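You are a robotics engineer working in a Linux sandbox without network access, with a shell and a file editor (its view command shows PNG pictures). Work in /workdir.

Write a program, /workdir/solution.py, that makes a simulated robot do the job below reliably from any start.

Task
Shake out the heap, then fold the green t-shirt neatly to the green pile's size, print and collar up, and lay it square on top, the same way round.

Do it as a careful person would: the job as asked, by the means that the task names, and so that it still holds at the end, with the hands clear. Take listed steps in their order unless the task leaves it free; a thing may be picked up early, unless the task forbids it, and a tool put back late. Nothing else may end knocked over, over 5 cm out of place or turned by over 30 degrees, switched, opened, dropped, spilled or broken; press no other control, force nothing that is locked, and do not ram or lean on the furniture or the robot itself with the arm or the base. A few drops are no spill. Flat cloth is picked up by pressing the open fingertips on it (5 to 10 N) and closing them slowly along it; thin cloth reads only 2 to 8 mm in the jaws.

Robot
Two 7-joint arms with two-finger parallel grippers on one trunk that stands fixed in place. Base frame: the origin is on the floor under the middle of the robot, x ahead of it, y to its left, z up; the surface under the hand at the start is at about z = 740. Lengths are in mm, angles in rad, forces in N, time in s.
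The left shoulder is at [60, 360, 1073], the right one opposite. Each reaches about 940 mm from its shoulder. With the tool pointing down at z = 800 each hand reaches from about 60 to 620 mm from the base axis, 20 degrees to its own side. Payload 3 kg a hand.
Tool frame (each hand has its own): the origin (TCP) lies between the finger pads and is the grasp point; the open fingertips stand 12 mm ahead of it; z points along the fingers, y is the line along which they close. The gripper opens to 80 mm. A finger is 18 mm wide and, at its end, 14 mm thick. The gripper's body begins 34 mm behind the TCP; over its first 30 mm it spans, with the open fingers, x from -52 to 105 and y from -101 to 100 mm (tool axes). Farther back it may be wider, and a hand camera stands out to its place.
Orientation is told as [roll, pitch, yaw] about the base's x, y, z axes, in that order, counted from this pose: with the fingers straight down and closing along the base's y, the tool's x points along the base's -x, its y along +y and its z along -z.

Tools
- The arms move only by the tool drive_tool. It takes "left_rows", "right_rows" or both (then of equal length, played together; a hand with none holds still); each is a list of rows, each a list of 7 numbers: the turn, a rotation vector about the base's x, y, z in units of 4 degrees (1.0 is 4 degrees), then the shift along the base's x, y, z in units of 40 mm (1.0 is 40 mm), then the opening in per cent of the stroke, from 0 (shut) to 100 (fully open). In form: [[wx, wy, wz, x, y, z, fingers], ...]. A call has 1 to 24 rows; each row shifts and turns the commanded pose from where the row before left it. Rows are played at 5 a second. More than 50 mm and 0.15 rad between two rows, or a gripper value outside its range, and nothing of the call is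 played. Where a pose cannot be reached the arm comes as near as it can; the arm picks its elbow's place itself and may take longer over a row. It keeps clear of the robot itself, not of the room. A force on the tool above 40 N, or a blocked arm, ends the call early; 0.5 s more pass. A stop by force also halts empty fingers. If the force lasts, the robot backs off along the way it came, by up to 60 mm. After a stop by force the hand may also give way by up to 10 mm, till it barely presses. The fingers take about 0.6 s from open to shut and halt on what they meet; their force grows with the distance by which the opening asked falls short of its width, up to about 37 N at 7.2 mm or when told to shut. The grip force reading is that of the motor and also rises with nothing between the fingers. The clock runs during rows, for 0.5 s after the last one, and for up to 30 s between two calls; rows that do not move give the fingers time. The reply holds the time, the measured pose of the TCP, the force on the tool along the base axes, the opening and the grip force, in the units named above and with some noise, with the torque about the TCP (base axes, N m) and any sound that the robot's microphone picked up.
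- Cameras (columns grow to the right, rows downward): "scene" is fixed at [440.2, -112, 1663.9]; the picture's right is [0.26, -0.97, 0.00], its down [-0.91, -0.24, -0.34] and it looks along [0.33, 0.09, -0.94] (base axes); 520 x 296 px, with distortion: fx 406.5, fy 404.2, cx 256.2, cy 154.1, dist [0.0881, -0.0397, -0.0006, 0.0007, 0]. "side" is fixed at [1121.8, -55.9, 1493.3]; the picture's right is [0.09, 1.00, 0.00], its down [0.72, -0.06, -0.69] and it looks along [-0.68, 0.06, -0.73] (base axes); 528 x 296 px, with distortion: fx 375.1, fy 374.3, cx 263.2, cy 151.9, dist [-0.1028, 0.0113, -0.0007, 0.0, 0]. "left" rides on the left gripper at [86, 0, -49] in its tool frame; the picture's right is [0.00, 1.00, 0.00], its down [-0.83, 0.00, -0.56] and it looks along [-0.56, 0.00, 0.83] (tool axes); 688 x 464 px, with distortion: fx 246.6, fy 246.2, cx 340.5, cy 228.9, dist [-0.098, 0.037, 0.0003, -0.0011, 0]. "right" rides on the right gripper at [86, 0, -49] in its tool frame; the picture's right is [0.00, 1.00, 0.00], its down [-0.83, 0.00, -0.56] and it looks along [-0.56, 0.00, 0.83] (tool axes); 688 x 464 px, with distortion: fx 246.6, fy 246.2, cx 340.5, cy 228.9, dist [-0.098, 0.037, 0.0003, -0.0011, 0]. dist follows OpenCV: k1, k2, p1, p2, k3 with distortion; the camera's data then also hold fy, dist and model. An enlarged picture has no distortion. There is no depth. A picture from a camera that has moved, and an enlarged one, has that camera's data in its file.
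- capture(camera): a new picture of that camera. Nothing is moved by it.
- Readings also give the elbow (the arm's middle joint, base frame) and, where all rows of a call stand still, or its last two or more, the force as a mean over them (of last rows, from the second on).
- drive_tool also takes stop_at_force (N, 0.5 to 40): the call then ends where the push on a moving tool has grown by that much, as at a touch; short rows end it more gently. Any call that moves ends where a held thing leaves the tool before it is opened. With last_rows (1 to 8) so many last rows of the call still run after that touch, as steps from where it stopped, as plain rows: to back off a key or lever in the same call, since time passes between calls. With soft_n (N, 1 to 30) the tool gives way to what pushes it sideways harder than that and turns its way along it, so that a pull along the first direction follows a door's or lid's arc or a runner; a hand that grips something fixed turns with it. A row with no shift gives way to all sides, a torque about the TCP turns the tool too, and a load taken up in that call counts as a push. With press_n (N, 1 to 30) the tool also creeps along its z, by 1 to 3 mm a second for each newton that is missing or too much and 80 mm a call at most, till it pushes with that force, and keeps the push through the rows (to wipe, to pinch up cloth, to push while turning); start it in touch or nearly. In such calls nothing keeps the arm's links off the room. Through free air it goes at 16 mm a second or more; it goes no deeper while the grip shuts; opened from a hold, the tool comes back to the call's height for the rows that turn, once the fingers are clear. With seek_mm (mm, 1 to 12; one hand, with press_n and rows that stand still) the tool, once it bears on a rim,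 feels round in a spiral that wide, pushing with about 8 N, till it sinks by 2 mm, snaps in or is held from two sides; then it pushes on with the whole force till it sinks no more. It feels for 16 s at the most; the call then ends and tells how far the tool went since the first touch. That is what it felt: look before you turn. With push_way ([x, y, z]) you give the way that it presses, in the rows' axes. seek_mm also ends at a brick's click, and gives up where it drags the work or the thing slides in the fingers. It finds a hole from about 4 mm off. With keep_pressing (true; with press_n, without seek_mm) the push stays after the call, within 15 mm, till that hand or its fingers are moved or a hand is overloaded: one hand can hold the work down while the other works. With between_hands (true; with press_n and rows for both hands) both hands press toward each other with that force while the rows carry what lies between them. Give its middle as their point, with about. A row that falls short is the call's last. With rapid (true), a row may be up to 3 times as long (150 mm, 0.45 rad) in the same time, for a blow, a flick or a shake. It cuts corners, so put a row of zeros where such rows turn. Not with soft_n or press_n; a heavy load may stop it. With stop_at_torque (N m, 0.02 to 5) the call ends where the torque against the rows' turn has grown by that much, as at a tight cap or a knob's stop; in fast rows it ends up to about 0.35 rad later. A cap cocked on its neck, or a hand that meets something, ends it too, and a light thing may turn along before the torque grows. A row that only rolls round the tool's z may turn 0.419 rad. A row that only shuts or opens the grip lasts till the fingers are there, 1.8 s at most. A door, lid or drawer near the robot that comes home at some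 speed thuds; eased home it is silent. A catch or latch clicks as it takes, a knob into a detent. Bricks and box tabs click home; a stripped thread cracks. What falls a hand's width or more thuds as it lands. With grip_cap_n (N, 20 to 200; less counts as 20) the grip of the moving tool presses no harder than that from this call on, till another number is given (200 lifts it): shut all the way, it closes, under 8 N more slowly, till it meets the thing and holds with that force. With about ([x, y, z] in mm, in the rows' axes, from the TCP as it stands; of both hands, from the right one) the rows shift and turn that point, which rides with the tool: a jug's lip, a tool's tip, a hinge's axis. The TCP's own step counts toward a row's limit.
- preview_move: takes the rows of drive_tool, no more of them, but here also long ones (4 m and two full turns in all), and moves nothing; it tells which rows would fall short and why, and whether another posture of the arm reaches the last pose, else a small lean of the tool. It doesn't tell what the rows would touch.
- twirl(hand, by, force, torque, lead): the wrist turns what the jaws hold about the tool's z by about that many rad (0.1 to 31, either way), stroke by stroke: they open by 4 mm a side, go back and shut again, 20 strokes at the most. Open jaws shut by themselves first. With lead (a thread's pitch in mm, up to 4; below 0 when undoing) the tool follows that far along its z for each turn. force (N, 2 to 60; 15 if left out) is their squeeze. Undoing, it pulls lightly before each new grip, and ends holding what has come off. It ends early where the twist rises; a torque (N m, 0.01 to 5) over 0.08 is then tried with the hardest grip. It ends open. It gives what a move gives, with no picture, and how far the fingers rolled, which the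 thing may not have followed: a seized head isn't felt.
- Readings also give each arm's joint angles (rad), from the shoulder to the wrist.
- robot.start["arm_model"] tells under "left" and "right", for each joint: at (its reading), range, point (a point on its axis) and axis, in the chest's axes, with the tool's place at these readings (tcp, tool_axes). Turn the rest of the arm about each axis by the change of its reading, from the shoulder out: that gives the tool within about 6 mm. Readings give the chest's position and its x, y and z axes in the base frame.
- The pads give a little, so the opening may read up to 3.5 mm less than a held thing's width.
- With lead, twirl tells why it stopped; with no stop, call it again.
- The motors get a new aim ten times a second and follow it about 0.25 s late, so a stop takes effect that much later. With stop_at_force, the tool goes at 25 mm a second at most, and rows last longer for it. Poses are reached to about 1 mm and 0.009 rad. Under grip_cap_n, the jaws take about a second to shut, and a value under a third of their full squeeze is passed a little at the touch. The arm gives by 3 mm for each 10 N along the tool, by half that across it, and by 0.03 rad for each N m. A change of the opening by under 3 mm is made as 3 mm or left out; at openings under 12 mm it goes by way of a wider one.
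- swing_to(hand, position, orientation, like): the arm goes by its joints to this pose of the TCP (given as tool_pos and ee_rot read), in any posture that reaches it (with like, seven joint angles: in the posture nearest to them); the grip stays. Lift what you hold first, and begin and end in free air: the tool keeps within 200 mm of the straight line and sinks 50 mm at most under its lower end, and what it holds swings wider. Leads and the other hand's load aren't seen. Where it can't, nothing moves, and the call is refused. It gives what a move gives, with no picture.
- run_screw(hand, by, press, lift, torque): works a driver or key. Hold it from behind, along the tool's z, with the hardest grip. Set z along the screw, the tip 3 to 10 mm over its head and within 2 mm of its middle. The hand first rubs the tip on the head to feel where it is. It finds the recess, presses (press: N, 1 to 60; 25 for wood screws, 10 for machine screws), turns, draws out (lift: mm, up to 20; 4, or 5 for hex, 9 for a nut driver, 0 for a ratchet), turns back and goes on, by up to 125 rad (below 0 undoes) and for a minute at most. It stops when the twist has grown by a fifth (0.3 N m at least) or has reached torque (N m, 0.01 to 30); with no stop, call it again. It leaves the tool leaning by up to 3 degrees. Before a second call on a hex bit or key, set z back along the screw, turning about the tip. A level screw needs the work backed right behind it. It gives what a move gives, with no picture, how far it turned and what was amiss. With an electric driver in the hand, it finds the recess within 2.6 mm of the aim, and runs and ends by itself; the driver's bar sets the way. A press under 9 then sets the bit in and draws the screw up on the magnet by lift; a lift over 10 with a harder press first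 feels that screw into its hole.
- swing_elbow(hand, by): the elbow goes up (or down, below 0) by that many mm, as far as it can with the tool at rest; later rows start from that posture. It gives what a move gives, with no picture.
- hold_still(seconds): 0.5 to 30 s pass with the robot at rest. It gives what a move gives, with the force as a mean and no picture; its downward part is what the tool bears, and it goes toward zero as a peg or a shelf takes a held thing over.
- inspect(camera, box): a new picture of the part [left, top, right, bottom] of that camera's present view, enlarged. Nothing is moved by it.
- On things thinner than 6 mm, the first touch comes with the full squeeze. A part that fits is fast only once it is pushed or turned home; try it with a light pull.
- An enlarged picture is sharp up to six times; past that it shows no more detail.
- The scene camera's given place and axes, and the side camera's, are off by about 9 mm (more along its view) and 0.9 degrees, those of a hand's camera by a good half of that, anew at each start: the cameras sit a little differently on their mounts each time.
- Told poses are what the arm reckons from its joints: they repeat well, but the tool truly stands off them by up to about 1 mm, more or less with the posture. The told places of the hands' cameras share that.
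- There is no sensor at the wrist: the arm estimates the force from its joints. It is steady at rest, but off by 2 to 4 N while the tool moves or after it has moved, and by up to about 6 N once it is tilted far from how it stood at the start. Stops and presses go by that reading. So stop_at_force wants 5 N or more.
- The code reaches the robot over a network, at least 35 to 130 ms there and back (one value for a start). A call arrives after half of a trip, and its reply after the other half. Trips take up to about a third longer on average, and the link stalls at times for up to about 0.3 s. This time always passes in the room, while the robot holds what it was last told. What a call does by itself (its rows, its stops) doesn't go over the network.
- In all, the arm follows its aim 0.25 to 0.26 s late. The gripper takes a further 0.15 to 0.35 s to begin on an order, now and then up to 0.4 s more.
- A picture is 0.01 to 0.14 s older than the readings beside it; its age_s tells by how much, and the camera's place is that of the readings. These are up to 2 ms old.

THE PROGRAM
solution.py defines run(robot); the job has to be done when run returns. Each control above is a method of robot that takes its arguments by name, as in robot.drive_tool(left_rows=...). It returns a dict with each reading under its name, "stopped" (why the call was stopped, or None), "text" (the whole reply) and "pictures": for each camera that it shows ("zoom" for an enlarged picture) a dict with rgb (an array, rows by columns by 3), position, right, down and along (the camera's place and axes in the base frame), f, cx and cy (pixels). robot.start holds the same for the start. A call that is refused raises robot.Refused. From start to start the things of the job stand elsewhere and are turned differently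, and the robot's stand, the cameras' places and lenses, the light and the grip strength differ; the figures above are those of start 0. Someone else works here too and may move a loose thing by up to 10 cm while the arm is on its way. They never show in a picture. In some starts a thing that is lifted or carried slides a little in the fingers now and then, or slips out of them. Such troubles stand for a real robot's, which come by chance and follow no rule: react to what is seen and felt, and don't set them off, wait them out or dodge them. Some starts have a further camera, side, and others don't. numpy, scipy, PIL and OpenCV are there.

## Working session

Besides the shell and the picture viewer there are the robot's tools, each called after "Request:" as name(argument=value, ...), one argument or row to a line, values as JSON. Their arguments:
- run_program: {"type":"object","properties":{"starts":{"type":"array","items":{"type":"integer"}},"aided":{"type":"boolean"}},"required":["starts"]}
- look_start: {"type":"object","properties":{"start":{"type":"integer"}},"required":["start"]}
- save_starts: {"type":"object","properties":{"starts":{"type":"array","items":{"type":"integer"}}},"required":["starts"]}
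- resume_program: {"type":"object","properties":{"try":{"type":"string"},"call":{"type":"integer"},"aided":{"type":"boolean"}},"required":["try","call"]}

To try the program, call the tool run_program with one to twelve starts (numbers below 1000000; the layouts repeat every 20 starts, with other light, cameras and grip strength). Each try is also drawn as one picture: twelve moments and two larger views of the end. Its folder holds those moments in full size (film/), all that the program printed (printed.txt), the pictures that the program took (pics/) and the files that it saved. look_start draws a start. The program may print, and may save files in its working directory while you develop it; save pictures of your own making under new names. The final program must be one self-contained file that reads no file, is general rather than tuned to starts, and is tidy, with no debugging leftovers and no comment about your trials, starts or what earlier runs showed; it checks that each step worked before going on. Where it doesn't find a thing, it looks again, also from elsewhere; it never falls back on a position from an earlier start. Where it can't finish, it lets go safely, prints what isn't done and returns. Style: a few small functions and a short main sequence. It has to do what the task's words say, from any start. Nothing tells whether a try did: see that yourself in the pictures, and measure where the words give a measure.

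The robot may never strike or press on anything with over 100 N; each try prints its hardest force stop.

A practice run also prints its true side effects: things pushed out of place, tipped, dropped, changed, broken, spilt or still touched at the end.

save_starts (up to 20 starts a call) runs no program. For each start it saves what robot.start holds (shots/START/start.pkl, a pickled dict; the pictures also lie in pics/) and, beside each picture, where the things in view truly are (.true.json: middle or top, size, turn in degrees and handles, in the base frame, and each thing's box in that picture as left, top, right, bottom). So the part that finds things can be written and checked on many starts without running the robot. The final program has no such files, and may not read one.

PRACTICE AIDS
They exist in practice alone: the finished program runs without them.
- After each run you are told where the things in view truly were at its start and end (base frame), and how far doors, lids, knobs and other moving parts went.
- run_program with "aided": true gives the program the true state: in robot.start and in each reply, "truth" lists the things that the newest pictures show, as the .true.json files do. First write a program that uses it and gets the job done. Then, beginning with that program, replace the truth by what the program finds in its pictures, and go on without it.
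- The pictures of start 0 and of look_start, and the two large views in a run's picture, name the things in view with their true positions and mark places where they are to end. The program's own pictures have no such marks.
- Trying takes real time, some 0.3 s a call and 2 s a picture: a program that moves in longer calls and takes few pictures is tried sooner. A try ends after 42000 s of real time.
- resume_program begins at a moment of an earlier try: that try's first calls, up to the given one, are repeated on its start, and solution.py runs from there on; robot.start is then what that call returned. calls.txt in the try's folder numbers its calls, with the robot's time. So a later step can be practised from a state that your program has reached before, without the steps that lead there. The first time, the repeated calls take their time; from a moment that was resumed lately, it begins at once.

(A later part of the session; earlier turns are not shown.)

View /workdir/dev/v.png

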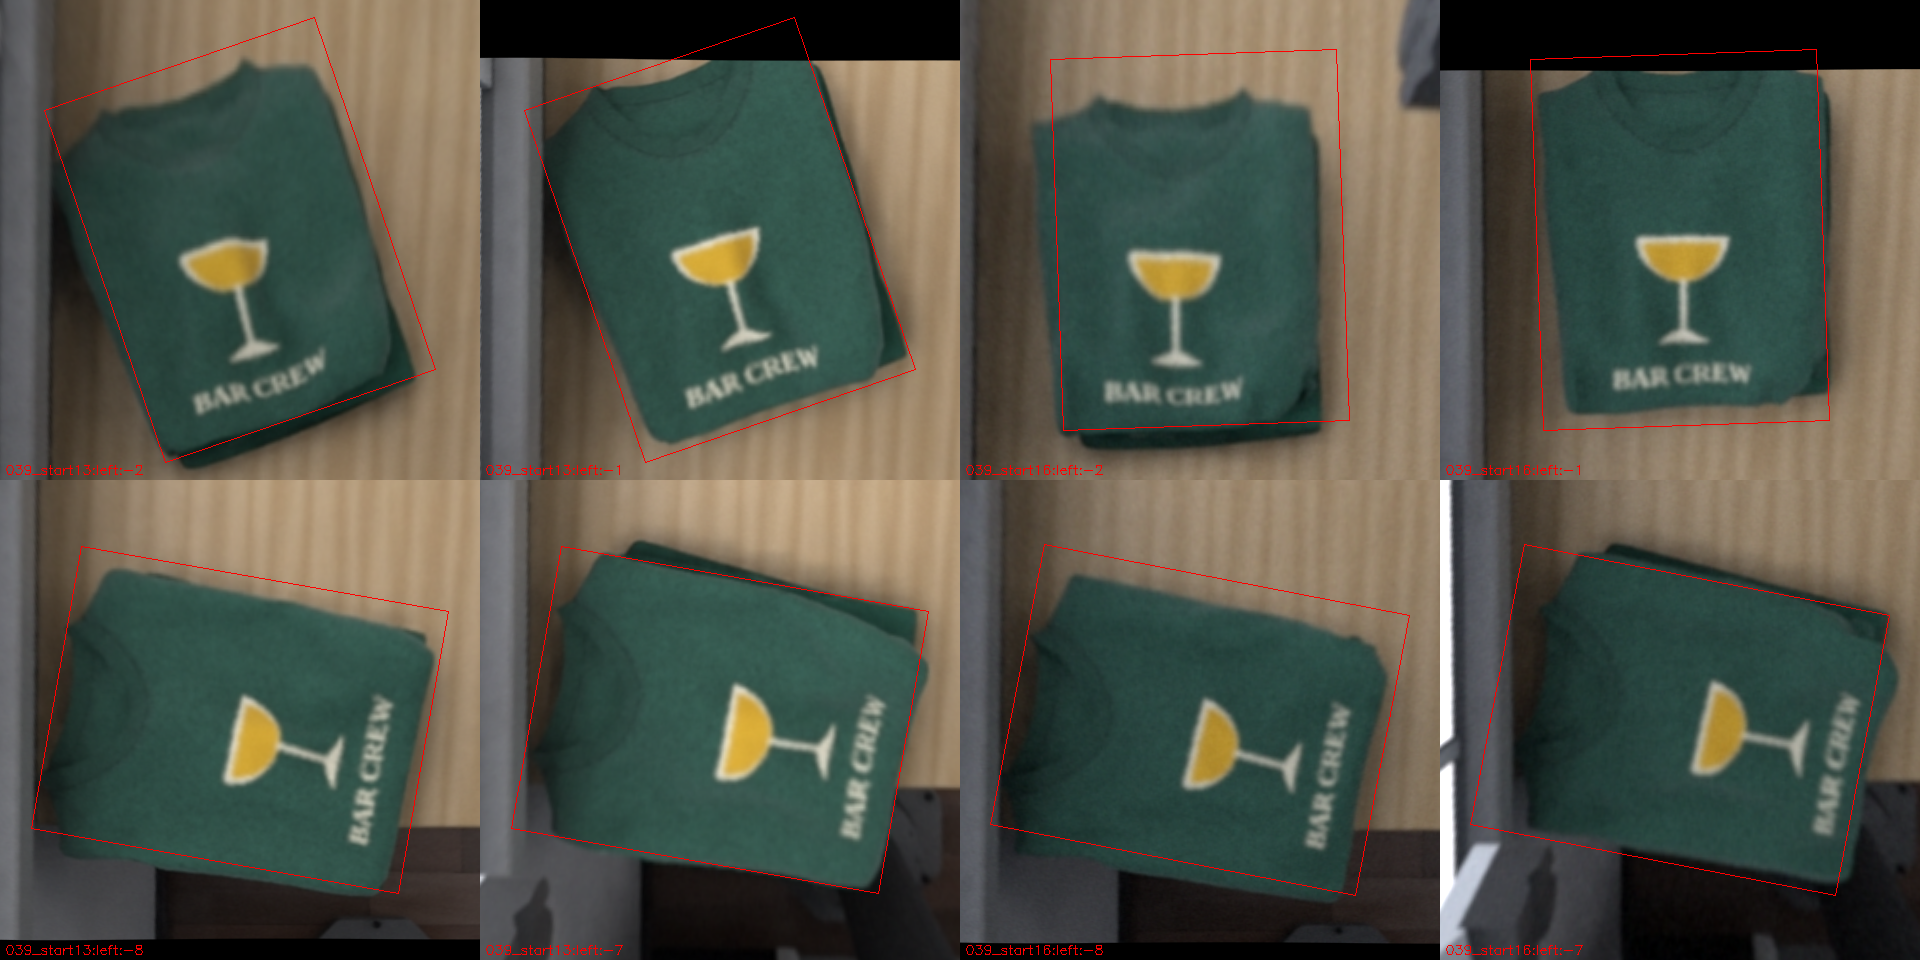

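```bash
cd /workdir; cat src/a_vision.py src/b_motion.py
```

```text
"""Shake out a heaped t-shirt, fold it and lay it square on its pile."""
from itertools import zip_longest

import cv2
import numpy as np
from scipy import ndimage, optimize
from scipy.spatial.transform import Rotation as Rot, Slerp

HANDS = ("left", "right")
SHOULDER = {"left": np.array([60, 360, 1073]), "right": np.array([60, -360, 1073])}
TABLE, PILE_TOP, WALL = 740.0, 777.0, 540.0
CELL, ORIGIN = 2.0, np.array([330.0, -560.0])   # the top-down map: mm a cell, and its corner
GRID = ORIGIN + CELL * np.stack(np.mgrid[:410, :560], -1)


class Trouble(Exception):
    """A step did not work out."""


# ---------------------------------------------------------------- seeing

def way(angle):
    return np.array([np.cos(np.radians(angle)), np.sin(np.radians(angle))])


def bearing(vector):
    return np.degrees(np.arctan2(vector[1], vector[0]))


def on(pose, ahead, left):
    """The table point that lies so far ahead and to the left of a pose (x, y, heading)."""
    return pose[:2] + np.multiply.outer(ahead, way(pose[2])) + np.multiply.outer(left, way(pose[2] + 90))


def within(pose, points):
    """How far ahead and to the left of a pose these table points lie."""
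    return (points - pose[:2]) @ way(pose[2]), (points - pose[:2]) @ way(pose[2] + 90)


def sample(picture, image, points):
    """What an image that belongs to this picture shows at these base-frame points."""
    d = points - picture["position"]
    depth = np.maximum(d @ picture["along"], 1)
    x, y = d @ picture["right"] / depth, d @ picture["down"] / depth
    k1, k2, p1, p2, k3 = picture["dist"]
    r2 = x * x + y * y
    gain = 1 + r2 * (k1 + r2 * (k2 + r2 * k3))
    u = picture["f"] * (x * gain + 2 * p1 * x * y + p2 * (r2 + 2 * x * x)) + picture["cx"]
    v = picture["fy"] * (y * gain + 2 * p2 * x * y + p1 * (r2 + 2 * y * y)) + picture["cy"]
    return cv2.remap(np.float32(image), np.float32(np.where(r2 < 3.5, u, -9)), np.float32(v), cv2.INTER_LINEAR)


def tints(picture):
    """How much greener and how much yellower than the table each pixel is."""
    red, green, blue = np.moveaxis(np.log(cv2.GaussianBlur(np.float32(picture["rgb"]), (0, 0), 0.7) + 8), 2, 0)
    table = np.dstack([GRID, np.full(GRID.shape[:2], TABLE)])[80:, 90:520:]
    seen = sample(picture, np.ones_like(red), table) > 0.99
    return [tint - np.percentile(sample(picture, tint, table)[seen], share)
            for tint, share in ((green - red, 15), (green - blue, 85))]


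def from_above(picture, height):
    """Top-down maps of the cloth, of the print on it and of the print's yellow, for things at this height."""
    points = np.dstack([GRID, np.full(GRID.shape[:2], height)])
    greener, yellower = (sample(picture, tint, points) for tint in tints(picture))
    cloth = ndimage.binary_fill_holes(ndimage.binary_opening(greener > 0.27, iterations=2))
    return cloth, cloth & (greener < 0.27), ndimage.binary_opening(cloth & (yellower > 0.25), iterations=2)


def print_pose(picture, height, near):
    """The middle of the printed glass's yellow bowl and the way to the collar, or None where they don't show."""
    _, ink, yellow = from_above(picture, height)
    bowl = GRID[largest(yellow & (np.linalg.norm(GRID - near, axis=2) < 220))]
    if len(bowl) * CELL ** 2 < 1200:
        return None
    middle, marks = bowl.mean(0), GRID[ink]

    def words(heading):
        ahead, left = within(np.r_[middle, heading], marks)
        return marks[(abs(ahead + 120) < 16) & (abs(left) < 90)]

    found = max(map(words, range(0, 360, 2)), key=len)
    if len(found) * CELL ** 2 < 500:
        return None
    across = np.linalg.eigh(np.cov(found.T))[1][:, 0]
    return np.r_[middle, bearing(across * np.sign(across @ (middle - found.mean(0))))]


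def largest(mask):
    labels, count = ndimage.label(mask)
    return labels == 1 + np.argmax(np.bincount(labels.ravel())[1:]) if count else mask


def outline(mask):
    """The edge of a mask's largest patch as table points 1 mm apart, running anticlockwise."""
    cells = max(cv2.findContours(np.uint8(mask), cv2.RETR_EXTERNAL, cv2.CHAIN_APPROX_NONE)[0], key=len)[:, 0]
    points = ndimage.gaussian_filter1d(ORIGIN + CELL * cells[:, ::-1], 1.5, axis=0, mode="wrap")
    run = np.r_[0, np.cumsum(np.linalg.norm(np.diff(points, axis=0), axis=1))]
    return np.column_stack([np.interp(np.arange(run[-1]), run, axis) for axis in points.T])


def shirt_outline(pictures, pile, height=TABLE + 3):
    """The outline of the cloth beside the pile, as far as all the pictures agree on it."""
    def off_pile(points):
        ahead, left = within(pile, points)
        return (abs(ahead) > 200) | (abs(left) > 160)

    cloth = off_pile(GRID)
    for picture in pictures:
        eye = picture["position"]
        cloth &= from_above(picture, height)[0]
        cloth &= off_pile(eye[:2] + (GRID - eye[:2]) * (eye[2] - PILE_TOP) / (eye[2] - height))
    cloth = largest(ndimage.binary_opening(cloth, iterations=3))
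    if cloth.sum() * CELL ** 2 < 10000:
        raise Trouble("the t-shirt is not in sight")
    return outline(cloth)


def best_tip(edge, merit):
    """The point of an outline that is best by this merit and by how pointed it is, and the way into the cloth."""
    inward = (np.roll(edge, 50, 0) + np.roll(edge, -50, 0)) / 2 - edge
    best = np.argmax(merit + 2 * np.linalg.norm(inward, axis=1))
    return edge[best], bearing(inward[best])


def lowest_hanging(picture, hand):
    """The height of the lower end of the cloth that hangs from a hand."""
    height, aside = np.mgrid[TABLE + 10:1150:CELL, -250:250:CELL]
    plane = np.dstack([on(np.r_[hand[:2], bearing(hand - picture["position"])], 0, aside), height])
    cloth = ndimage.binary_opening(sample(picture, tints(picture)[0], plane) > 0.27, iterations=3)
    if not cloth.any():
        raise Trouble("the t-shirt does not hang from the hand")
    return height[cloth].min()


def collar_points(edge):
    """Where along an outline the collar's right and left points are, with the neck's notch between them."""
    hull = np.sort(cv2.convexHull(np.float32(edge), returnPoints=False)[:, 0])
    for right, left in zip(hull, np.r_[hull[1:], hull[0] + len(edge)]):
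        span = edge.take(range(right, left + 1), 0, mode="wrap")
        chord = span[-1] - span[0]
        along, depth = within(np.r_[span[0], bearing(chord)], span)
        if 115 < along[-1] < 175 and 12 < depth.max() < 50 and 0.25 < along[depth.argmax()] / along[-1] < 0.75:
            yield right, left


# ---------------------------------------------------------------- moving

def tool(turn=0.0, lean=0.0, toward=0.0):
    """Fingers down and closing along the heading turn + 90, then leaning toward a heading (degrees)."""
    return Rot.from_euler("ZYZ", [toward, -lean, turn - toward], degrees=True) * Rot.from_euler("y", np.pi)


def at(point, height):
    return np.array([point[0], point[1], height], float)


class Arms:
    """The robot with its latest readings, moved along waypoints of (place, orientation, opening)."""

    def __init__(self, robot):
        self.robot, self.now = robot, dict(robot.start)
        self.opening = {hand: self.width(hand) * (self.width(hand) > 15) for hand in HANDS}

    def place(self, hand):
        return np.array(self.now[hand + "_tool_pos"], float)

    def width(self, hand):
        return self.now[hand + "_width"]

    def state(self, hand):
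        return self.place(hand), Rot.from_euler("xyz", self.now[hand + "_ee_rot"]) * tool(), self.opening[hand]

    def picture(self, hand):
        self.now.update(self.robot.capture(camera=hand))
        return self.now["pictures"][hand]

    def move(self, routes, speed=350, rest=0, **options):
        """Play one list of waypoints a hand, together. What a waypoint leaves out or gives as None stays."""
        keys = {hand: [self.state(hand)] for hand in routes}
        for hand, route in routes.items():
            for waypoint in route:
                keys[hand].append([old if new is None else new for old, new in zip_longest(keys[hand][-1], waypoint)])
        lengths = np.max([[max(np.linalg.norm(b[0] - a[0]), 330 * (b[1] * a[1].inv()).magnitude(), 0.001)
                           for a, b in zip(key, key[1:])] for key in keys.values()], 0)
        marks = np.r_[0, np.cumsum(lengths)]
        steps = np.ones(int(np.ceil(marks[-1] / (speed / 5))))
        if speed > 150 and len(steps) > 2:
            steps = np.r_[0.5, steps[1:], 0.5]
        times = np.r_[0, np.cumsum(steps) / steps.sum(), [1] * rest].clip(0, 1) * marks[-1]
        rows = {}
        for hand, key in keys.items():
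            places, turns, openings = zip(*key)
            turns = Slerp(marks, Rot.concatenate(turns))(times)
            rows[hand] = np.column_stack([
                (turns[1:] * turns[:-1].inv()).as_rotvec(degrees=True) / 4,
                np.diff([np.interp(times, marks, axis) for axis in np.transpose(places)]).T / 40,
                np.minimum(100, np.take(openings, np.searchsorted(marks, times[1:])) / 0.8)])
            self.opening[hand] = openings[-1]
        if max(np.linalg.norm(row.reshape(2, 3) / [[2.13], [1.245]], axis=1).max()
               for part in rows.values() for row in part[:, :6]) > 1:
            options["rapid"] = True
        for first in range(0, len(times) - 1, 24):
            self.now.update(self.robot.drive_tool(
                **{hand + "_rows": part[first:first + 24].tolist() for hand, part in rows.items()}, **options))
            if self.now["stopped"]:
                raise Trouble(self.now["stopped"])

    def rise(self, hands, by, **options):
        self.move({hand: [(self.place(hand) + [0, 0, by],)] for hand in hands}, **options)


def in_reach(hand, point, orientations):
    """The first of these orientations in which the arm reaches the point, or else the one that comes nearest."""
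    def stretch(orientation):
        fingers = orientation.apply([0, 0, 1])
        flange = point - 213 * fingers - SHOULDER[hand]
        return np.hypot(flange @ fingers, np.linalg.norm(np.cross(flange, fingers)) - 88)

    return min(orientations, key=lambda orientation: max(stretch(orientation), 705))


def level(turn):
    """Orientations near a turn in which both fingertips stand at the same height, the most upright first."""
    return [tool(turn + off, lean, turn + off) for off in (0, 10, -10, 20, -20, 30, -30)
            for lean in (0, 5, -5, 10, -10, 15, -15, 20, -20, -25, -30)]


def press(arms, hands, force, **options):
    """Creep down until each hand bears on what lies under it."""
    for _ in range(3):
        arms.move({hand: [()] for hand in hands}, rest=2, press_n=force, **options)
        if min(arms.now[hand + "_contact_force"][2] for hand in hands) > 0.65 * force:
            return


def pinch(arms, spots, force=7, surface=TABLE):
    """Press open fingers on the cloth and shut them. Spots: hand -> (table point, orientations, opening)."""
    arms.move({hand: [(at(point, surface + 110), in_reach(hand, at(point, surface + 15), orientations), opening),
                      (at(point, surface + 55),)] for hand, (point, orientations, opening) in spots.items()})
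    arms.move({hand: [(at(spot[0], surface + 20),)] for hand, spot in spots.items()}, speed=90)
    press(arms, spots, force)
    arms.move({hand: [(None, None, 0)] for hand in spots}, press_n=force)
    check_hold(arms, spots)


def holds(arms, hand):
    return 1 < arms.width(hand) < 20 and arms.opening[hand] == 0


def check_hold(arms, hands):
    for hand in hands:
        if not holds(arms, hand):
            raise Trouble(f"the {hand} hand holds no cloth")


def let_go(arms, hands=HANDS, opening=40):
    """Open the hands and draw them back along their fingers and up."""
    arms.move({hand: [(None, None, opening)] for hand in hands})
    backs = {hand: arms.place(hand) - arms.state(hand)[1].apply([0, 0, 40]) for hand in hands}
    arms.move({hand: [(back,), (back + [0, 0, 60],)] for hand, back in backs.items()}, speed=250)


def twist(arms, wanted):
    """Twist the raised left upper arm so that its elbow will miss the wall: turn the hand low, turn it back high."""
    high, low = at((590, 220), 1220), at((790, 200), 910)
    for _ in range(3):
        (first, _, third), here = arms.now["left_joint angles"][:3], arms.state("left")
        swing = np.clip(50 * (wanted - first + third), -65, 65)
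        if abs(swing) < 9:
            return
        arms.move({"left": [(high, tool(-50 - swing)), (low, tool(-50 - swing, 12)), (low, tool(-50 + swing, 12)),
                            (high, tool(-50 + swing)), here]}, speed=650)
        note(arms, f"twist {first - third:.2f}")  # DEV


def look(arms, hand, y):
    """A picture of the table from high above this y, with the other hand out of the way."""
    sides = {"left": max(y + 380, 220), "right": min(y - 380, -220), hand: y}
    arms.move({each: [(at((590, sides[each]), 1220), tool(0, -5), 80)] for each in HANDS}, speed=500, rest=1)
    return arms.picture(hand)


def look_twice(arms, hand, y):
    """Pictures from the near and the far side, in which the errors of the camera's mount are opposite."""
    near, side = look(arms, hand, y), (1 if hand == "right" else -1)
    halfway, start = (at((650, y), 1210), tool(90 * side)), arms.state(hand)
    arms.move({hand: [halfway, (at((700, y), 1190), tool(180, 15))]}, speed=700, rest=1)
    far = arms.picture(hand)
    arms.move({hand: [halfway, start]}, speed=700)
    return [near, far]


def carry(arms, pose, half, path, turn=-90, cant=0, **options):
    """Move both hands, half to each side of a pose's middle line, along (ahead, height, lean) waypoints."""
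    def waypoint(hand, aside, ahead, height, lean):
        point = at(on(pose, ahead, aside), height)
        return point, in_reach(hand, point, [tool(pose[2] + turn, lean + more, pose[2]) * Rot.from_euler(
            "y", -cant, degrees=True) for more in sorted(range(-65, 66, 5), key=abs)])

    arms.move({hand: [waypoint(hand, aside, *step) for step in path] for hand, aside in zip(HANDS, (half, -half))},
              **options)
    check_hold(arms, HANDS)
```

```bash
cd /workdir; cat src/c_steps.py; cat dev/hooks.py dev/q8.py dev/mk.sh
```

```text
# ---------------------------------------------------------------- the pile

ASIDE = np.array([590.0, 319.0, 80.0])    # the pile's pose where it leaves room and both hands reach all over it
BARE = np.array([-38.0, 0.0, 0.0, PILE_TOP])   # the print on the bare pile: ahead, left, turn and height


def find_print(arms, near, height):
    """The pose of the print on top of the pile, and the pictures that show it."""
    for y in (min(near[1], 300), 170):
        pictures = look_twice(arms, "left", y)
        glasses = [print_pose(picture, height, near[:2]) for picture in pictures]
        if all(glass is not None for glass in glasses):
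            return np.mean(glasses, 0), pictures
    raise Trouble("the print on top of the pile is not in sight")


def find_pile(arms, near, top=BARE):
    glass = find_print(arms, near, top[3])[0] - [0, 0, top[2]]
    return np.r_[on(glass, -top[0], -top[1]), glass[2]]


def course(start, goal):
    """Poses of the pile on its way to a goal, clear of the wall."""
    path = np.linspace(start, goal, 13)[1:]
    path[:-1, 1] = np.minimum(path[:-1, 1], [WALL - 25 - abs(way(turn)) @ [143, 186] for turn in path[:-1, 2]])
    return path


def slide_pile(arms, start, goal):
    """Press on the bare pile with both hands and slide it from one pose to another."""
    def hands(poses, height):
        return {hand: [(at(on(pose, *spot), height), tool(pose[2] + turn, lean, 43), 0) for pose in poses]
                for hand, spot, turn, lean in (("left", (20, 45), -30, 10), ("right", (-145, -95), 0, 20))}

    twist(arms, 0)
    arms.move(hands([start], PILE_TOP + 110))
    arms.move(hands([start], PILE_TOP + 25), speed=150)
    press(arms, HANDS, 6, push_way=[0, 0, -1])
    press(arms, HANDS, 10, push_way=[0, 0, -1])
    height = np.mean([arms.place(hand)[2] for hand in HANDS])
    arms.move(hands(course(start, goal), height), speed=100, press_n=10, push_way=[0, 0, -1])
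    note(arms, "slid")  # DEV
    arms.rise(HANDS, 90)


def set_pile_aside(arms, near):
    """See to it that the bare pile stands at its place for the work; returns its pose."""
    for _ in range(4):
        pile = find_pile(arms, near)
        print("pile", np.round(pile))  # DEV
        if np.all(abs(pile - ASIDE) < [14, 14, 5]):
            return pile
        slide_pile(arms, pile, ASIDE - [7, 2, -1])
        near = ASIDE
    raise Trouble("the pile does not slide to its place")


def turn_pile(arms, start, goal):
    """Take the loaded pile between both hands by its near corners and turn it."""
    def hands(poses, half, height=TABLE + 21):
        return {hand: [(at(on(pose, -158, side * half), height), tool(pose[2] + turn, lean, pose[2]), 0)
                       for pose in poses] for hand, side, turn, lean in (("left", 1, -90, 0), ("right", -1, 0, 20))}

    twist(arms, T4)
    arms.move({"left": [(at((640, 200), 950),)]})
    arms.move(hands([start], 174, TABLE + 130), speed=300)
    note(arms, "above")  # DEV
    arms.move(hands([start], 174), speed=100)
    arms.move(hands([start], 155), speed=60)
    arms.move({hand: [()] for hand in HANDS}, rest=5, press_n=8, between_hands=True)
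    note(arms, "squeezed")  # DEV
    half = np.linalg.norm(arms.place("left") - arms.place("right")) / 2
    arms.move(hands(course(start, goal), half), speed=80, press_n=8, between_hands=True)
    note(arms, "turned", "side")  # DEV
    arms.move(hands([goal], 168), speed=100)
    arms.rise(HANDS, 100)


def push_pile(arms, start, goal):
    """Push the loaded pile ahead with the open fingers against its near edge."""
    def hand(poses, gap, height=TABLE + 21):
        return {"left": [(at(on(pose, -204 - gap, 35), height), tool(pose[2]), 80) for pose in poses]}

    twist(arms, T5)
    arms.move(hand([start], 22, TABLE + 130), speed=300)
    arms.move(hand([start], 22), speed=100)
    arms.move(hand([start, *course(start, goal)], 0), speed=80)
    note(arms, "pushed", "side")  # DEV
    arms.move(hand([goal], 25), speed=100)
    arms.rise(["left"], 150)


def return_pile(arms, home, top):
    """Turn the pile back and push it to where it stood, until it is seen there."""
    goal = home + [0, 0, 10]
    near = ASIDE
    for _ in range(4):
        pile = find_pile(arms, near, top)
        print("pile", np.round(pile), "off", np.round(pile - home))  # DEV
        if np.linalg.norm(pile[:2] - home[:2]) < 30 and abs(pile[2] - home[2]) < 20:
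            return
        near = np.r_[goal[:2] - 80 * way((goal[2] + 28) / 2), 28]
        if pile[2] > 40 or abs(within(pile, near[:2])[1]) > 30:
            turn_pile(arms, pile, near)
        else:
            push_pile(arms, pile, goal)
            near = goal
    raise Trouble("the pile is not back in its place")


# ---------------------------------------------------------------- the t-shirt

FLAT = np.array([0.0, -138.0, 0.0])       # the line along which the t-shirt is spread out
HALVED = np.array([558.0, -220.0, 12.0])  # the middle of its fold when it is laid down doubled
BOWL_TO_FOLD, HALF_WIDTH = 142, 136
T2, T3, T4, T5 = 0.0, 0.15, 1.2, 0.5  # DEV


def take_tip(arms, pile, leftmost):
    """Pinch the heap with the right hand by the tip that stands out most, or most to the left."""
    edge = shirt_outline(look_twice(arms, "right", -220) + [arms.picture("left")], pile, TABLE + 12)
    middle = edge.mean(0)
    tip, inward = best_tip(edge, edge[:, 1] if leftmost else np.linalg.norm(edge - middle, axis=1))
    note(arms, f"tip {np.round(tip)} {inward:.0f}", "side")  # DEV
    twist(arms, T2)
    pinch(arms, {"right": (tip + (12 if leftmost else 3) * way(inward), level(inward % 180 - 90), 46)})
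    arms.move({"right": [(at(middle, 1050),)]})


def trail(arms):
    """Let the t-shirt hang from the right hand and drag its lowest end over the table; returns its length."""
    arms.move({"right": [(at((620, -80), 1620), tool(-20, 60, 25))],
               "left": [(at((620, 250), 960), tool(-80, 35, -60), 80)]}, rest=2)
    check_hold(arms, ["right"])
    ends = [lowest_hanging(arms.picture("left"), arms.place("right"))]
    arms.rise(["right"], 0)
    ends.append(lowest_hanging(arms.picture("left"), arms.place("right")))
    length = 1620 - np.mean(ends)
    note(arms, f"hang {length}", "side")  # DEV
    if length < 690:
        raise Trouble("the t-shirt does not hang by a corner")
    arms.move({"right": [(at((610, 70), TABLE + length + 30), tool(-20, 65, 35))],
               "left": [(at((560, 300), 1050), tool(-60))]}, speed=200, rest=1)
    arms.move({"right": [(at((640, -170), TABLE + length - 50), tool(-50, 50, 15)),
                         (at((650, -480), TABLE + length - 260), tool(-80, 35, 0))],
               "left": [(), (at((560, 80), 1050), tool(-40))]}, speed=250, rest=2)
    return length


def draw_out(arms, pile, length):
    """Take the trailing corner with the left hand, draw the t-shirt out over the table, and see if it lies open."""
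    edge = shirt_outline([arms.picture("left")], pile, TABLE + 8)
    tip, inward = best_tip(edge, edge[:, 1])
    note(arms, f"tip {np.round(tip)} {inward:.0f}", "side")  # DEV
    pinch(arms, {"left": (tip + 17 * way(inward), level(inward % 180 - 180), 56)})
    arms.rise(["left"], 150)
    half = (length - 35) / 2
    line = np.array([0, 350 - half, 0])
    carry(arms, line, half, [(600, 1320, 25)], speed=300)
    note(arms, "diag", "side")  # DEV
    carry(arms, line, half, [(480, 1250, 10), (490, 1170, 10), (815, 900, 20), (940, 830, 32)], speed=250)
    note(arms, "out")  # DEV
    let_go(arms, ["left"])
    arms.move({"left": [(at((590, 60), 1220), tool(-20, -5), 80)]}, speed=450, rest=1)
    area = cv2.contourArea(np.float32(shirt_outline([arms.picture("left")], pile)))
    note(arms, f"area {area:.0f}")  # DEV
    return area > 120000


def spread(arms, pile):
    """Spread the t-shirt that the right hand holds by a corner, doubled along its diagonal."""
    for _ in range(3):
        if draw_out(arms, pile, trail(arms)):
            return let_go(arms, ["right"])
        arms.move({"left": [(at((590, 250), 1220),)], "right": [(at((700, -330), 1150),)]})
        twist(arms, T2)
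    raise Trouble("the t-shirt does not open out")


def take_shoulders(arms, pile):
    """Pinch both shoulders of the t-shirt that lies with its collar toward the robot; returns half their distance."""
    picture = look(arms, "right", -200)
    note(arms, "spread", "side")  # DEV
    edge = shirt_outline([picture], pile)
    for first, second in collar_points(edge):
        left, right = edge.take([first - 140, second + 140], 0, mode="wrap")
        turn = bearing(right - left)
        print(np.round([left, right]).tolist(), round(turn), print_pose(picture, TABLE, edge.mean(0)))  # DEV
        if -145 < turn < -25 and max(left[0], right[0]) < 900:
            twist(arms, T2)
            pinch(arms, {hand: (point + 8 * way(turn + 90), level(turn), 40)
                         for hand, point in zip(HANDS, (left, right))})
            return np.linalg.norm(right - left) / 2
    raise Trouble("the shoulders do not lie open")


def shake_out(arms, half):
    """Shake the t-shirt by its shoulders and draw it onto the table, collar ahead."""
    arms.rise(HANDS, 200)
    carry(arms, FLAT, half, [(520, 1450, 25)])
    carry(arms, FLAT, half, [(520, 1380, 25), (520, 1470, 25)] * 2, speed=500)
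    note(arms, "shaken", "side")  # DEV
    carry(arms, FLAT, half, [(390, 1400, 10), (390, 1150, 5), (720, 900, 15), (885, 805, 28)], speed=250)
    note(arms, "flat", "side")  # DEV
    let_go(arms)


def seam_spots(picture, pile):
    """Where the flat t-shirt's side seams cross the line at half its length."""
    glass, edge = print_pose(picture, TABLE + 3, on(FLAT, 750, 0)), shirt_outline([picture], pile)
    if glass is None:
        raise Trouble("the print does not show")
    ahead, left = within(glass, edge)
    line = left[abs(ahead + BOWL_TO_FOLD) < 20]
    print("flat", np.round(glass), np.round([line.max(), line.min(), ahead.max()]))  # DEV
    return on(glass, -BOWL_TO_FOLD, np.array([line.max() - 10, line.min() + 10]))


def fold_in_half(arms, pile):
    """Lift the flat t-shirt by both side seams at half its length and lay it down with the hem under the collar."""
    left, right = np.mean([seam_spots(picture, pile) for picture in look_twice(arms, "right", FLAT[1])], 0)
    twist(arms, T2)
    pinch(arms, {hand: (spot, level(bearing(right - left)), 40) for hand, spot in zip(HANDS, (left, right))})
    note(arms, "seams")  # DEV
    half = np.linalg.norm(right - left) / 2 + 8
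    arms.rise(HANDS, 390, speed=300)
    carry(arms, HALVED, half, [(380, 1135, 40)], speed=230, rest=2)
    note(arms, "doubled", "side")  # DEV
    carry(arms, HALVED, half, [(362, 1075, 40), (60, 772, 5), (0, 762, 0)], speed=180)
    let_go(arms, opening=30)


def end_spots(picture, pile):
    """Two points on the line of the left side's fold: over the hem near the shoulder, and at the lower edge."""
    glass, edge = print_pose(picture, TABLE + 6, on(HALVED, 140, 0)), shirt_outline([picture], pile, TABLE + 5)
    if glass is None:
        raise Trouble("the print does not show")
    ahead, left = within(glass, edge)
    aside = left[np.argmax(np.where((left > 25) & (left < 125), ahead, 0))] + HALF_WIDTH - 70
    top, fold = ahead[abs(left - aside) < 5].max(), ahead[abs(left - HALF_WIDTH) < 5].min()
    print("halved", np.round(glass), np.round([ahead.max(), aside, top, fold]))  # DEV
    return on(glass, fold + np.array([260, 14]), np.array([aside, HALF_WIDTH]))


def fold_onto(arms, pile):
    """Lift the doubled t-shirt along its left third and lay it on the pile, with both sides turned under."""
    top, fold = np.mean([end_spots(picture, pile) for picture in look_twice(arms, "right", -150)], 0)
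    note(arms, "halved", "side")  # DEV
    twist(arms, T3)
    grip = [tool(bearing(top - fold), 20, bearing(top - fold))]
    pinch(arms, {"left": (top, grip, 50), "right": (fold, grip, 44)}, 10)
    note(arms, "ends")  # DEV
    half = np.linalg.norm(top - fold) / 2
    across = np.r_[on(pile, half - 166, 0), pile[2] - 90]
    arms.move({hand: [(arms.place(hand) + [-40, 0, 300],)] for hand in HANDS}, speed=250)
    carry(arms, across, half, [(-76, 1290, 0)], 90, 20, speed=250, rest=2)
    note(arms, "over", "side")  # DEV
    carry(arms, across, half, [(-66, 1275, 0), (143, 1066, 20)], 90, 20, speed=180)
    note(arms, "reverse", "side")  # DEV
    carry(arms, across, half, [(-110, 822, 0), (-134, 806, -4)], 90, 15, speed=180)
    note(arms, "down", "side")  # DEV
    let_go(arms, opening=24)


def check_fold(arms, pile):
    """Look at the folded t-shirt on the pile; returns its print's place there."""
    glass, pictures = find_print(arms, pile, PILE_TOP + 30)
    top = np.r_[within(pile, glass[:2]), glass[2] - pile[2], PILE_TOP + 30]
    ahead, left = within(pile, outline(largest(np.logical_and(*[from_above(p, PILE_TOP + 10)[0] for p in pictures]))))
    print("top", np.round(top), "reach", np.round([ahead.max(), ahead.min(), left.max(), left.min()]))  # DEV
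    note(arms, "folded", "side", "scene")  # DEV
    return top


# ---------------------------------------------------------------- the job

def take_anywhere(arms, pile):
    """Pinch the lying t-shirt on its own right half, or else the top of the pile."""
    picture = look(arms, "right", -150)
    try:
        edge = shirt_outline([picture], pile)
    except Trouble:
        return pinch(arms, {"right": (on(pile, -120, 30), level(pile[2] - 90), 50)}, surface=PILE_TOP + 10)
    side = -1 if print_pose(picture, TABLE + 3, edge.mean(0)) is None else 1
    spots = edge + 0.35 * (edge.mean(0) - edge)
    stretches = {hand: np.linalg.norm(spots - SHOULDER[hand][:2], axis=1).clip(760) for hand in HANDS}
    hand = min(HANDS[::-1], key=lambda each: stretches[each].min())
    spot = spots[np.argmax(side * spots[:, 1] - 9 * stretches[hand] - 9 * (560 - spots[:, 0]).clip(0))]
    pinch(arms, {hand: (spot, level(bearing(spot - SHOULDER[hand][:2])), 50)})


def put_down(arms):
    """Lay the t-shirt, if a hand holds it, on the free part of the table with a corner trailing to the left."""
    keeper = next((hand for hand in HANDS if holds(arms, hand)), None)
    others = [hand for hand in HANDS if hand != keeper]
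    let_go(arms, others)
    arms.move({hand: [(at((540, 250 if hand == "left" else -480), 1220), tool(0, -5), 80)] for hand in others})
    if keeper:
        points = at((620, -50), 1400), at((620, 50), 1500), at((640, -80), 1330), at((660, -250), 815)
        arms.move({keeper: [(point, in_reach(keeper, point, [
            tool(-50, lean, bearing(point - SHOULDER[keeper])) for lean in range(10, 70, 5)])) for point in points]},
            speed=250)
        let_go(arms, [keeper])


def fold(arms, pile, again):
    """One go at the t-shirt, from the heap to the pile; returns where its print then lies."""
    if again:
        if not any(holds(arms, hand) for hand in HANDS):
            take_anywhere(arms, pile)
        put_down(arms)
    take_tip(arms, pile, leftmost=again)
    spread(arms, pile)
    shake_out(arms, take_shoulders(arms, pile))
    fold_in_half(arms, pile)
    pile = set_pile_aside(arms, pile)
    fold_onto(arms, pile)
    return check_fold(arms, pile)


# ---- dev hooks
import time, os, re
T0 = time.time()
def start_no(): return int(re.search(r"start(\d+)", os.getcwd()).group(1))
_move = Arms.move
def _checked(self, routes, speed=350, rest=0, **options):
    _move(self, routes, speed, rest, **options)
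    for h, r in routes.items():
        ps = [w[0] for w in r if len(w) and w[0] is not None]
        if ps and "press_n" not in options and np.linalg.norm(self.place(h) - ps[-1]) > 10:
            print("  MISS", h, np.round(self.place(h) - ps[-1]), np.round(ps[-1]))
Arms.move = _checked
def note(arms, tag, *cams):
    for c in cams:
        try: arms.now.update(arms.robot.capture(camera=c))
        except Exception as e: pass
    n = arms.now
    print(tag, "t=%.1f" % n["time"], "w", n["left_width"], n["right_width"], "el", round(n["left_elbow"][1]), flush=True)
    if cams and any(t["name"] == "green t-shirt" for t in n.get("truth", [])):
        for t in n.get("truth", []):
            if t["name"] == "green t-shirt":
                print("   T", *[np.array(c, int) for c in t["own_corners"]], "neck", np.array(t["neck"], int), "open", t["lies_open"], "top", t["top_z"], "mid", np.array(t["centre"], int))

def run(robot):
    arms = Arms(robot)
    try:
        home = find_pile(arms, np.array([780, 300]))
        pile = set_pile_aside(arms, home)
        for go in range(2):
            try:
                top = fold(arms, pile, go > 0); break
            except Trouble as e:
                print("RETRY", e); note(arms, "retry", "side")
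        else: return
        return_pile(arms, home, top)
        note(arms, "end", "side", "scene")
    except Trouble as e:
        print("TROUBLE", e, arms.now["left_contact_force"], arms.now["right_contact_force"]); note(arms, "end", "left", "right", "side")
#!/bin/bash
# build solution.py from dev parts
cd /workdir; cat "$@" > solution.py
```

```bash
cd /workdir; ls runs | tail -12; ls runs/039_start13 runs/039_start13/pics | head -80; cat runs/039_start13/printed.txt | cut -c1-220; cat dev/s.py dev/z.py
```

```text
036_start18
036_start19
037_start11
037_start18
038_start13
038_start18
038_start19
038_start5
039_start1
039_start13
039_start16
039_start2
runs/039_start13:
calls.txt
film
film.png
pics
printed.txt
solution.py

runs/039_start13/pics:
000_left.json
000_left.png
000_right.json
000_right.png
000_scene.json
000_scene.png
000_side.json
000_side.png
002_left.json
002_left.png
004_left.json
004_left.png
008_left.json
008_left.png
010_left.json
010_left.png
024_left.json
024_left.png
027_left.json
027_left.png
030_right.json
030_right.png
033_right.json
033_right.png
035_left.json
035_left.png
036_side.json
036_side.png
048_left.json
048_left.png
050_left.json
050_left.png
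051_side.json
051_side.png
055_left.json
055_left.png
056_side.json
056_side.png
066_side.json
066_side.png
072_left.json
072_left.png
077_right.json
077_right.png
078_side.json
078_side.png
093_side.json
093_side.png
095_side.json
095_side.png
100_right.json
100_right.png
103_right.json
103_right.png
115_side.json
115_side.png
121_left.json
121_left.png
123_left.json
123_left.png
127_right.json
127_right.png
129_right.json
129_right.png
131_side.json
131_side.png
142_side.json
142_side.png
144_side.json
144_side.png
147_side.json
pile [821. 330.  11.]
slid t=27.8 w 0.0 0.0 el 297
pile [591. 321.  80.]
tip [ 610. -317.] 43 t=44.6 w 79.6 79.8 el 336
   T [ 588 -195  743] [ 692 -169  742] [ 601 -313  752] [ 613 -128  741] neck [ 791 -219  744] open 0.12 top 884.0 mid [ 682 -187  784]
twist 0.85 t=48.5 w 79.6 79.8 el 338
twist 0.24 t=51.7 w 79.6 79.8 el 338
hang 785.0 t=63.1 w 79.6 2.9 el 342
   T [627   7 860] [ 700  -90 1078] [ 620  -76 1612] [721 -52 958] neck [ 610 -134 1286] open 0.07 top 1630.0 mid [ 645  -65 1216]
tip [ 642. -100.] -74 t=69.2 w 79.6 2.7 el 310
   T [ 649 -108  742] [ 709 -402  755] [ 652 -473 1260] [ 744 -303  741] neck [ 624 -507  911] open 0.17 top 1268.0 mid [ 687 -391  889]
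diag t=81.0 w 3.2 2.7 el 362
   T [ 601  349 1320] [588  38 992] [ 601 -392 1316] [603  69 851] neck [ 587 -267  990] open 0.13 top 1330.0 mid [ 604  -59 1141]
out t=85.1 w 3.2 2.7 el 355
area 221758 t=89.6 w 80.0 2.7 el 279
spread t=94.3 w 80.0 79.6 el 337
   T [968 348 742] [659  22 748] [ 939 -408  773] [510  56 750] neck [ 660 -276  742] open 0.65 top 783.0 mid [810 -68 745]
[[542.0, -103.0], [832.0, -383.0]] -44 None
twist 0.89 t=98.3 w 80.0 79.6 el 339
shaken t=117.4 w 2.3 4.0 el 309
   T [606  61 848] [ 572 -356  857] [ 485 -361 1327] [ 525  141 1333] neck [ 483 -146 1414] open 0.13 top 1477.0 mid [ 528 -143 1206]
flat t=122.5 w 2.3 4.0 el 245
   T [488  97 550] [ 474 -372  563] [ 859 -421  682] [794 135 748] neck [ 848 -146  774] open 0.62 top 812.0 mid [ 681 -146  726]
flat [ 769. -142.    2.] [ 255. -228.  221.]
flat [ 770. -155.    2.] [ 252. -233.  220.]
twist 0.67 t=138.5 w 80.0 80.0 el 342
seams t=150.3 w 4.6 4.8 el 272
doubled t=155.2 w 4.6 4.6 el 264
   T [852  97 822] [ 962 -365  810] [ 970 -400  903] [886 131 878] neck [ 930 -160  786] open 0.11 top 1137.0 mid [ 937 -142  967]
pile [592. 321.  80.]
halved [ 698. -195.   12.] [ 220.  140.  195. -154.]
halved [ 699. -208.   12.] [ 221.  139.  194. -156.]
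halved t=174.8 w 80.0 79.4 el 341
   T [786  88 742] [ 898 -382  742] [ 812 -412  617] [729 109 741] neck [ 894 -166  742] open 0.5 top 766.0 mid [ 709 -188  739]
twist -0.17 t=178.3 w 80.0 79.4 el 340
ends t=189.8 w 4.6 4.2 el 190
over t=195.6 w 4.4 3.6 el 383
   T [ 524  464 1168] [547 450 919] [553 354 799] [ 497  401 1093] neck [ 556  500 1149] open 0.08 top 1298.0 mid [ 519  321 1108]
reverse t=198.2 w 4.4 3.6 el 339
   T [742 423 943] [658 429 788] [547 353 780] [711 363 870] neck [780 462 928] open 0.17 top 1074.0 mid [711 287 908]
down t=201.3 w 4.4 3.6 el 354
   T [577 454 781] [657 428 781] [546 353 780] [606 385 785] neck [613 490 781] open 0.28 top 841.0 mid [579 309 792]
top [-25.  14.   0. 807.] reach [ 179. -182.  159. -132.]
folded t=217.0 w 80.0 80.0 el 355
   T [578 454 781] [657 428 781] [547 353 780] [608 384 785] neck [614 491 781] open 0.29 top 840.0 mid [580 309 792]
pile [592. 320.  80.] off [-230.   -9.   70.]
twist 0.51 t=227.3 w 80.0 80.0 el 358
above t=231.7 w 0.0 0.0 el 347
squeezed t=236.2 w 0.0 0.0 el 247
turned t=240.8 w 0.0 0.0 el 347
   T [847 412 780] [878 335 781] [750 373 779] [814 344 785] neck [901 408 780] open 0.29 top 831.0 mid [738 318 791]
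pile [754. 317.  31.] off [-67. -12.  20.]
twist 0.12 t=253.3 w 79.6 80.0 el 353
pushed t=259.3 w 79.6 80.0 el 322
   T [924 411 781] [940 329 781] [821 391 780] [878 351 785] neck [976 396 781] open 0.29 top 831.0 mid [799 340 791]
pile [815. 334.  19.] off [-6.  5.  8.]
end t=268.7 w 79.6 80.0 el 352
   T [924 411 781] [940 329 781] [821 391 780] [878 351 785] neck [976 396 781] open 0.29 top 831.0 mid [799 340 791]
import sys
from t4 import *
# s.py run:cam:idx[:z] ...  rectified with outline; z omitted = raw
ims=[]
for a in sys.argv[1:]:
    a=a.split(':'); p=last(a[0],a[1],int(a[2]))
    if len(a)>3:
        z=float(a[3] or 743); im=np.uint8(sample(p,p['rgb'],np.dstack([GRID,np.full(GRID.shape[:2],z)])))[::-1,::-1].copy()
        for x in range(400,1150,100): r=409-int((x-330)/2); im[r,::6]=(255,0,0); cv2.putText(im,str(x),(0,r),0,0.35,(255,255,0),1)
        for y in range(-500,550,100): c=559-int((y+560)/2); im[::6,c]=(255,0,0); cv2.putText(im,str(y),(c,10),0,0.35,(255,255,0),1)
    else:
        im=np.zeros((410,560,3),np.uint8); r=cv2.resize(p['rgb'],(560,int(560*p['rgb'].shape[0]/p['rgb'].shape[1]))); im[:len(r)]=r
    cv2.putText(im,':'.join(a),(100,404),0,0.45,(255,0,0),1); ims.append(im)
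sheet(ims,2 if len(ims) in (2,4) else min(3,len(ims)))
# zoomed rectified crops: z.py run:cam:idx:z:x:y ...  (centre x,y; 520 mm square, 1 mm/px)
import sys
from t4 import *
ims=[]
for a in sys.argv[1:]:
    a=a.split(':'); p=last(a[0],a[1],int(a[2]))
    if len(a)>3:
        z,x,y=map(float,a[3:6]); g=np.stack(np.mgrid[x+240:x-240:-1,y+240:y-240:-1],-1)
        im=np.uint8(np.clip(1.25*sample(p,p['rgb'],np.dstack([g,np.full(g.shape[:2],z)])),0,255)).copy()
        if len(a)>6:
            q=on(np.array([x,y,float(a[6])]),np.array([186,186,-186,-186]),np.array([143,-143,-143,143]))
            cv2.polylines(im,[np.int32(np.c_[y+240-q[:,1],x+240-q[:,0]])],True,(255,0,0),1)
    else:
        im=np.zeros((480,480,3),np.uint8); r=cv2.resize(p['rgb'],(480,int(480*p['rgb'].shape[0]/p['rgb'].shape[1]))); im[:len(r)]=r
    cv2.putText(im,':'.join(a[:3]),(5,474),0,0.45,(255,0,0),1); ims.append(im)
sheet(ims,min(4,len(ims)))
```

```bash
cd /workdir/dev; cat t4.py; ls ../runs/039_start13/pics | grep side.png | tr '\n' ' '; ls ../runs/039_start13/film; python3 - <<'E'
import cv2,numpy as np,glob
ims=[]
for r in ('039_start13','039_start16'):
    fs=sorted(glob.glob(f'../runs/{r}/pics/*_side.png'))[-8:]
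    for f in fs:
        im=cv2.imread(f); im=cv2.resize(im[20:296,230:528],None,fx=1.6,fy=1.6,interpolation=cv2.INTER_CUBIC); cv2.putText(im,f[8:],(5,15),0,0.45,(0,0,255),1); ims.append(im)
cv2.imwrite('v.png',np.vstack([np.hstack(ims[i:i+4]) for i in range(0,16,4)]))
E
```

```text
import sys; sys.path[:0]=['/workdir/src','/workdir/dev']
exec(open('/workdir/src/a_vision.py').read())
from geo import load
import glob
def paint(p,z,polys=(),pts=()):
    rgb=np.uint8(sample(p,p['rgb'],np.dstack([GRID,np.full(GRID.shape[:2],z)]))).copy()
    c,ink,y=from_above(p,z)
    rgb[c^ndimage.binary_erosion(c)]=(0,0,255); rgb[y^ndimage.binary_erosion(y)]=(255,0,255)
    for pose,o in polys:
        q=(on(pose,*np.array(o,float).T)-ORIGIN)/CELL
        cv2.polylines(rgb,[np.int32(np.rint(q[:,::-1]))],False,(255,0,0),1)
    for q in pts: cv2.circle(rgb,tuple(np.int32((np.array(q[:2])-ORIGIN)/CELL)[::-1].tolist()),3,(255,255,0),1)
    return rgb[::-1,::-1]
def sheet(ims,n=3):
    while len(ims)%n: ims.append(np.zeros_like(ims[0]))
    cv2.imwrite('/workdir/dev/v.png',np.vstack([np.hstack(ims[i:i+n]) for i in range(0,len(ims),n)])[...,::-1])
def last(run,cam,k=-1):
    return load(sorted(glob.glob(f'/workdir/runs/{run}/pics/*_{cam}.png'))[k])
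if __name__=='__main__':
    ims=[]
    for r in ('018_start2','018_start11'):
        p=last(r,'right'); c,ink,y=from_above(p,TABLE+3)
        for O in (SHOULDERS,[(-40,-150)]+SHOULDERS[1:-1]+[(-40,150)]):
            pose,q=match(c,O,range(180,280,4)); print(r,np.round(pose),q); ims.append(paint(p,TABLE+3,[(pose,O)]))
    sheet(ims,2)
000_side.png 036_side.png 051_side.png 056_side.png 066_side.png 078_side.png 093_side.png 095_side.png 115_side.png 131_side.png 142_side.png 144_side.png 147_side.png 156_side.png 171_side.png 185_side.png 194_side.png 00_0s.png
01_18s.png
02_42s.png
03_65s.png
04_85s.png
05_104s.png
06_125s.png
07_150s.png
08_178s.png
09_217s.png
10_255s.png
11_269s.png
```

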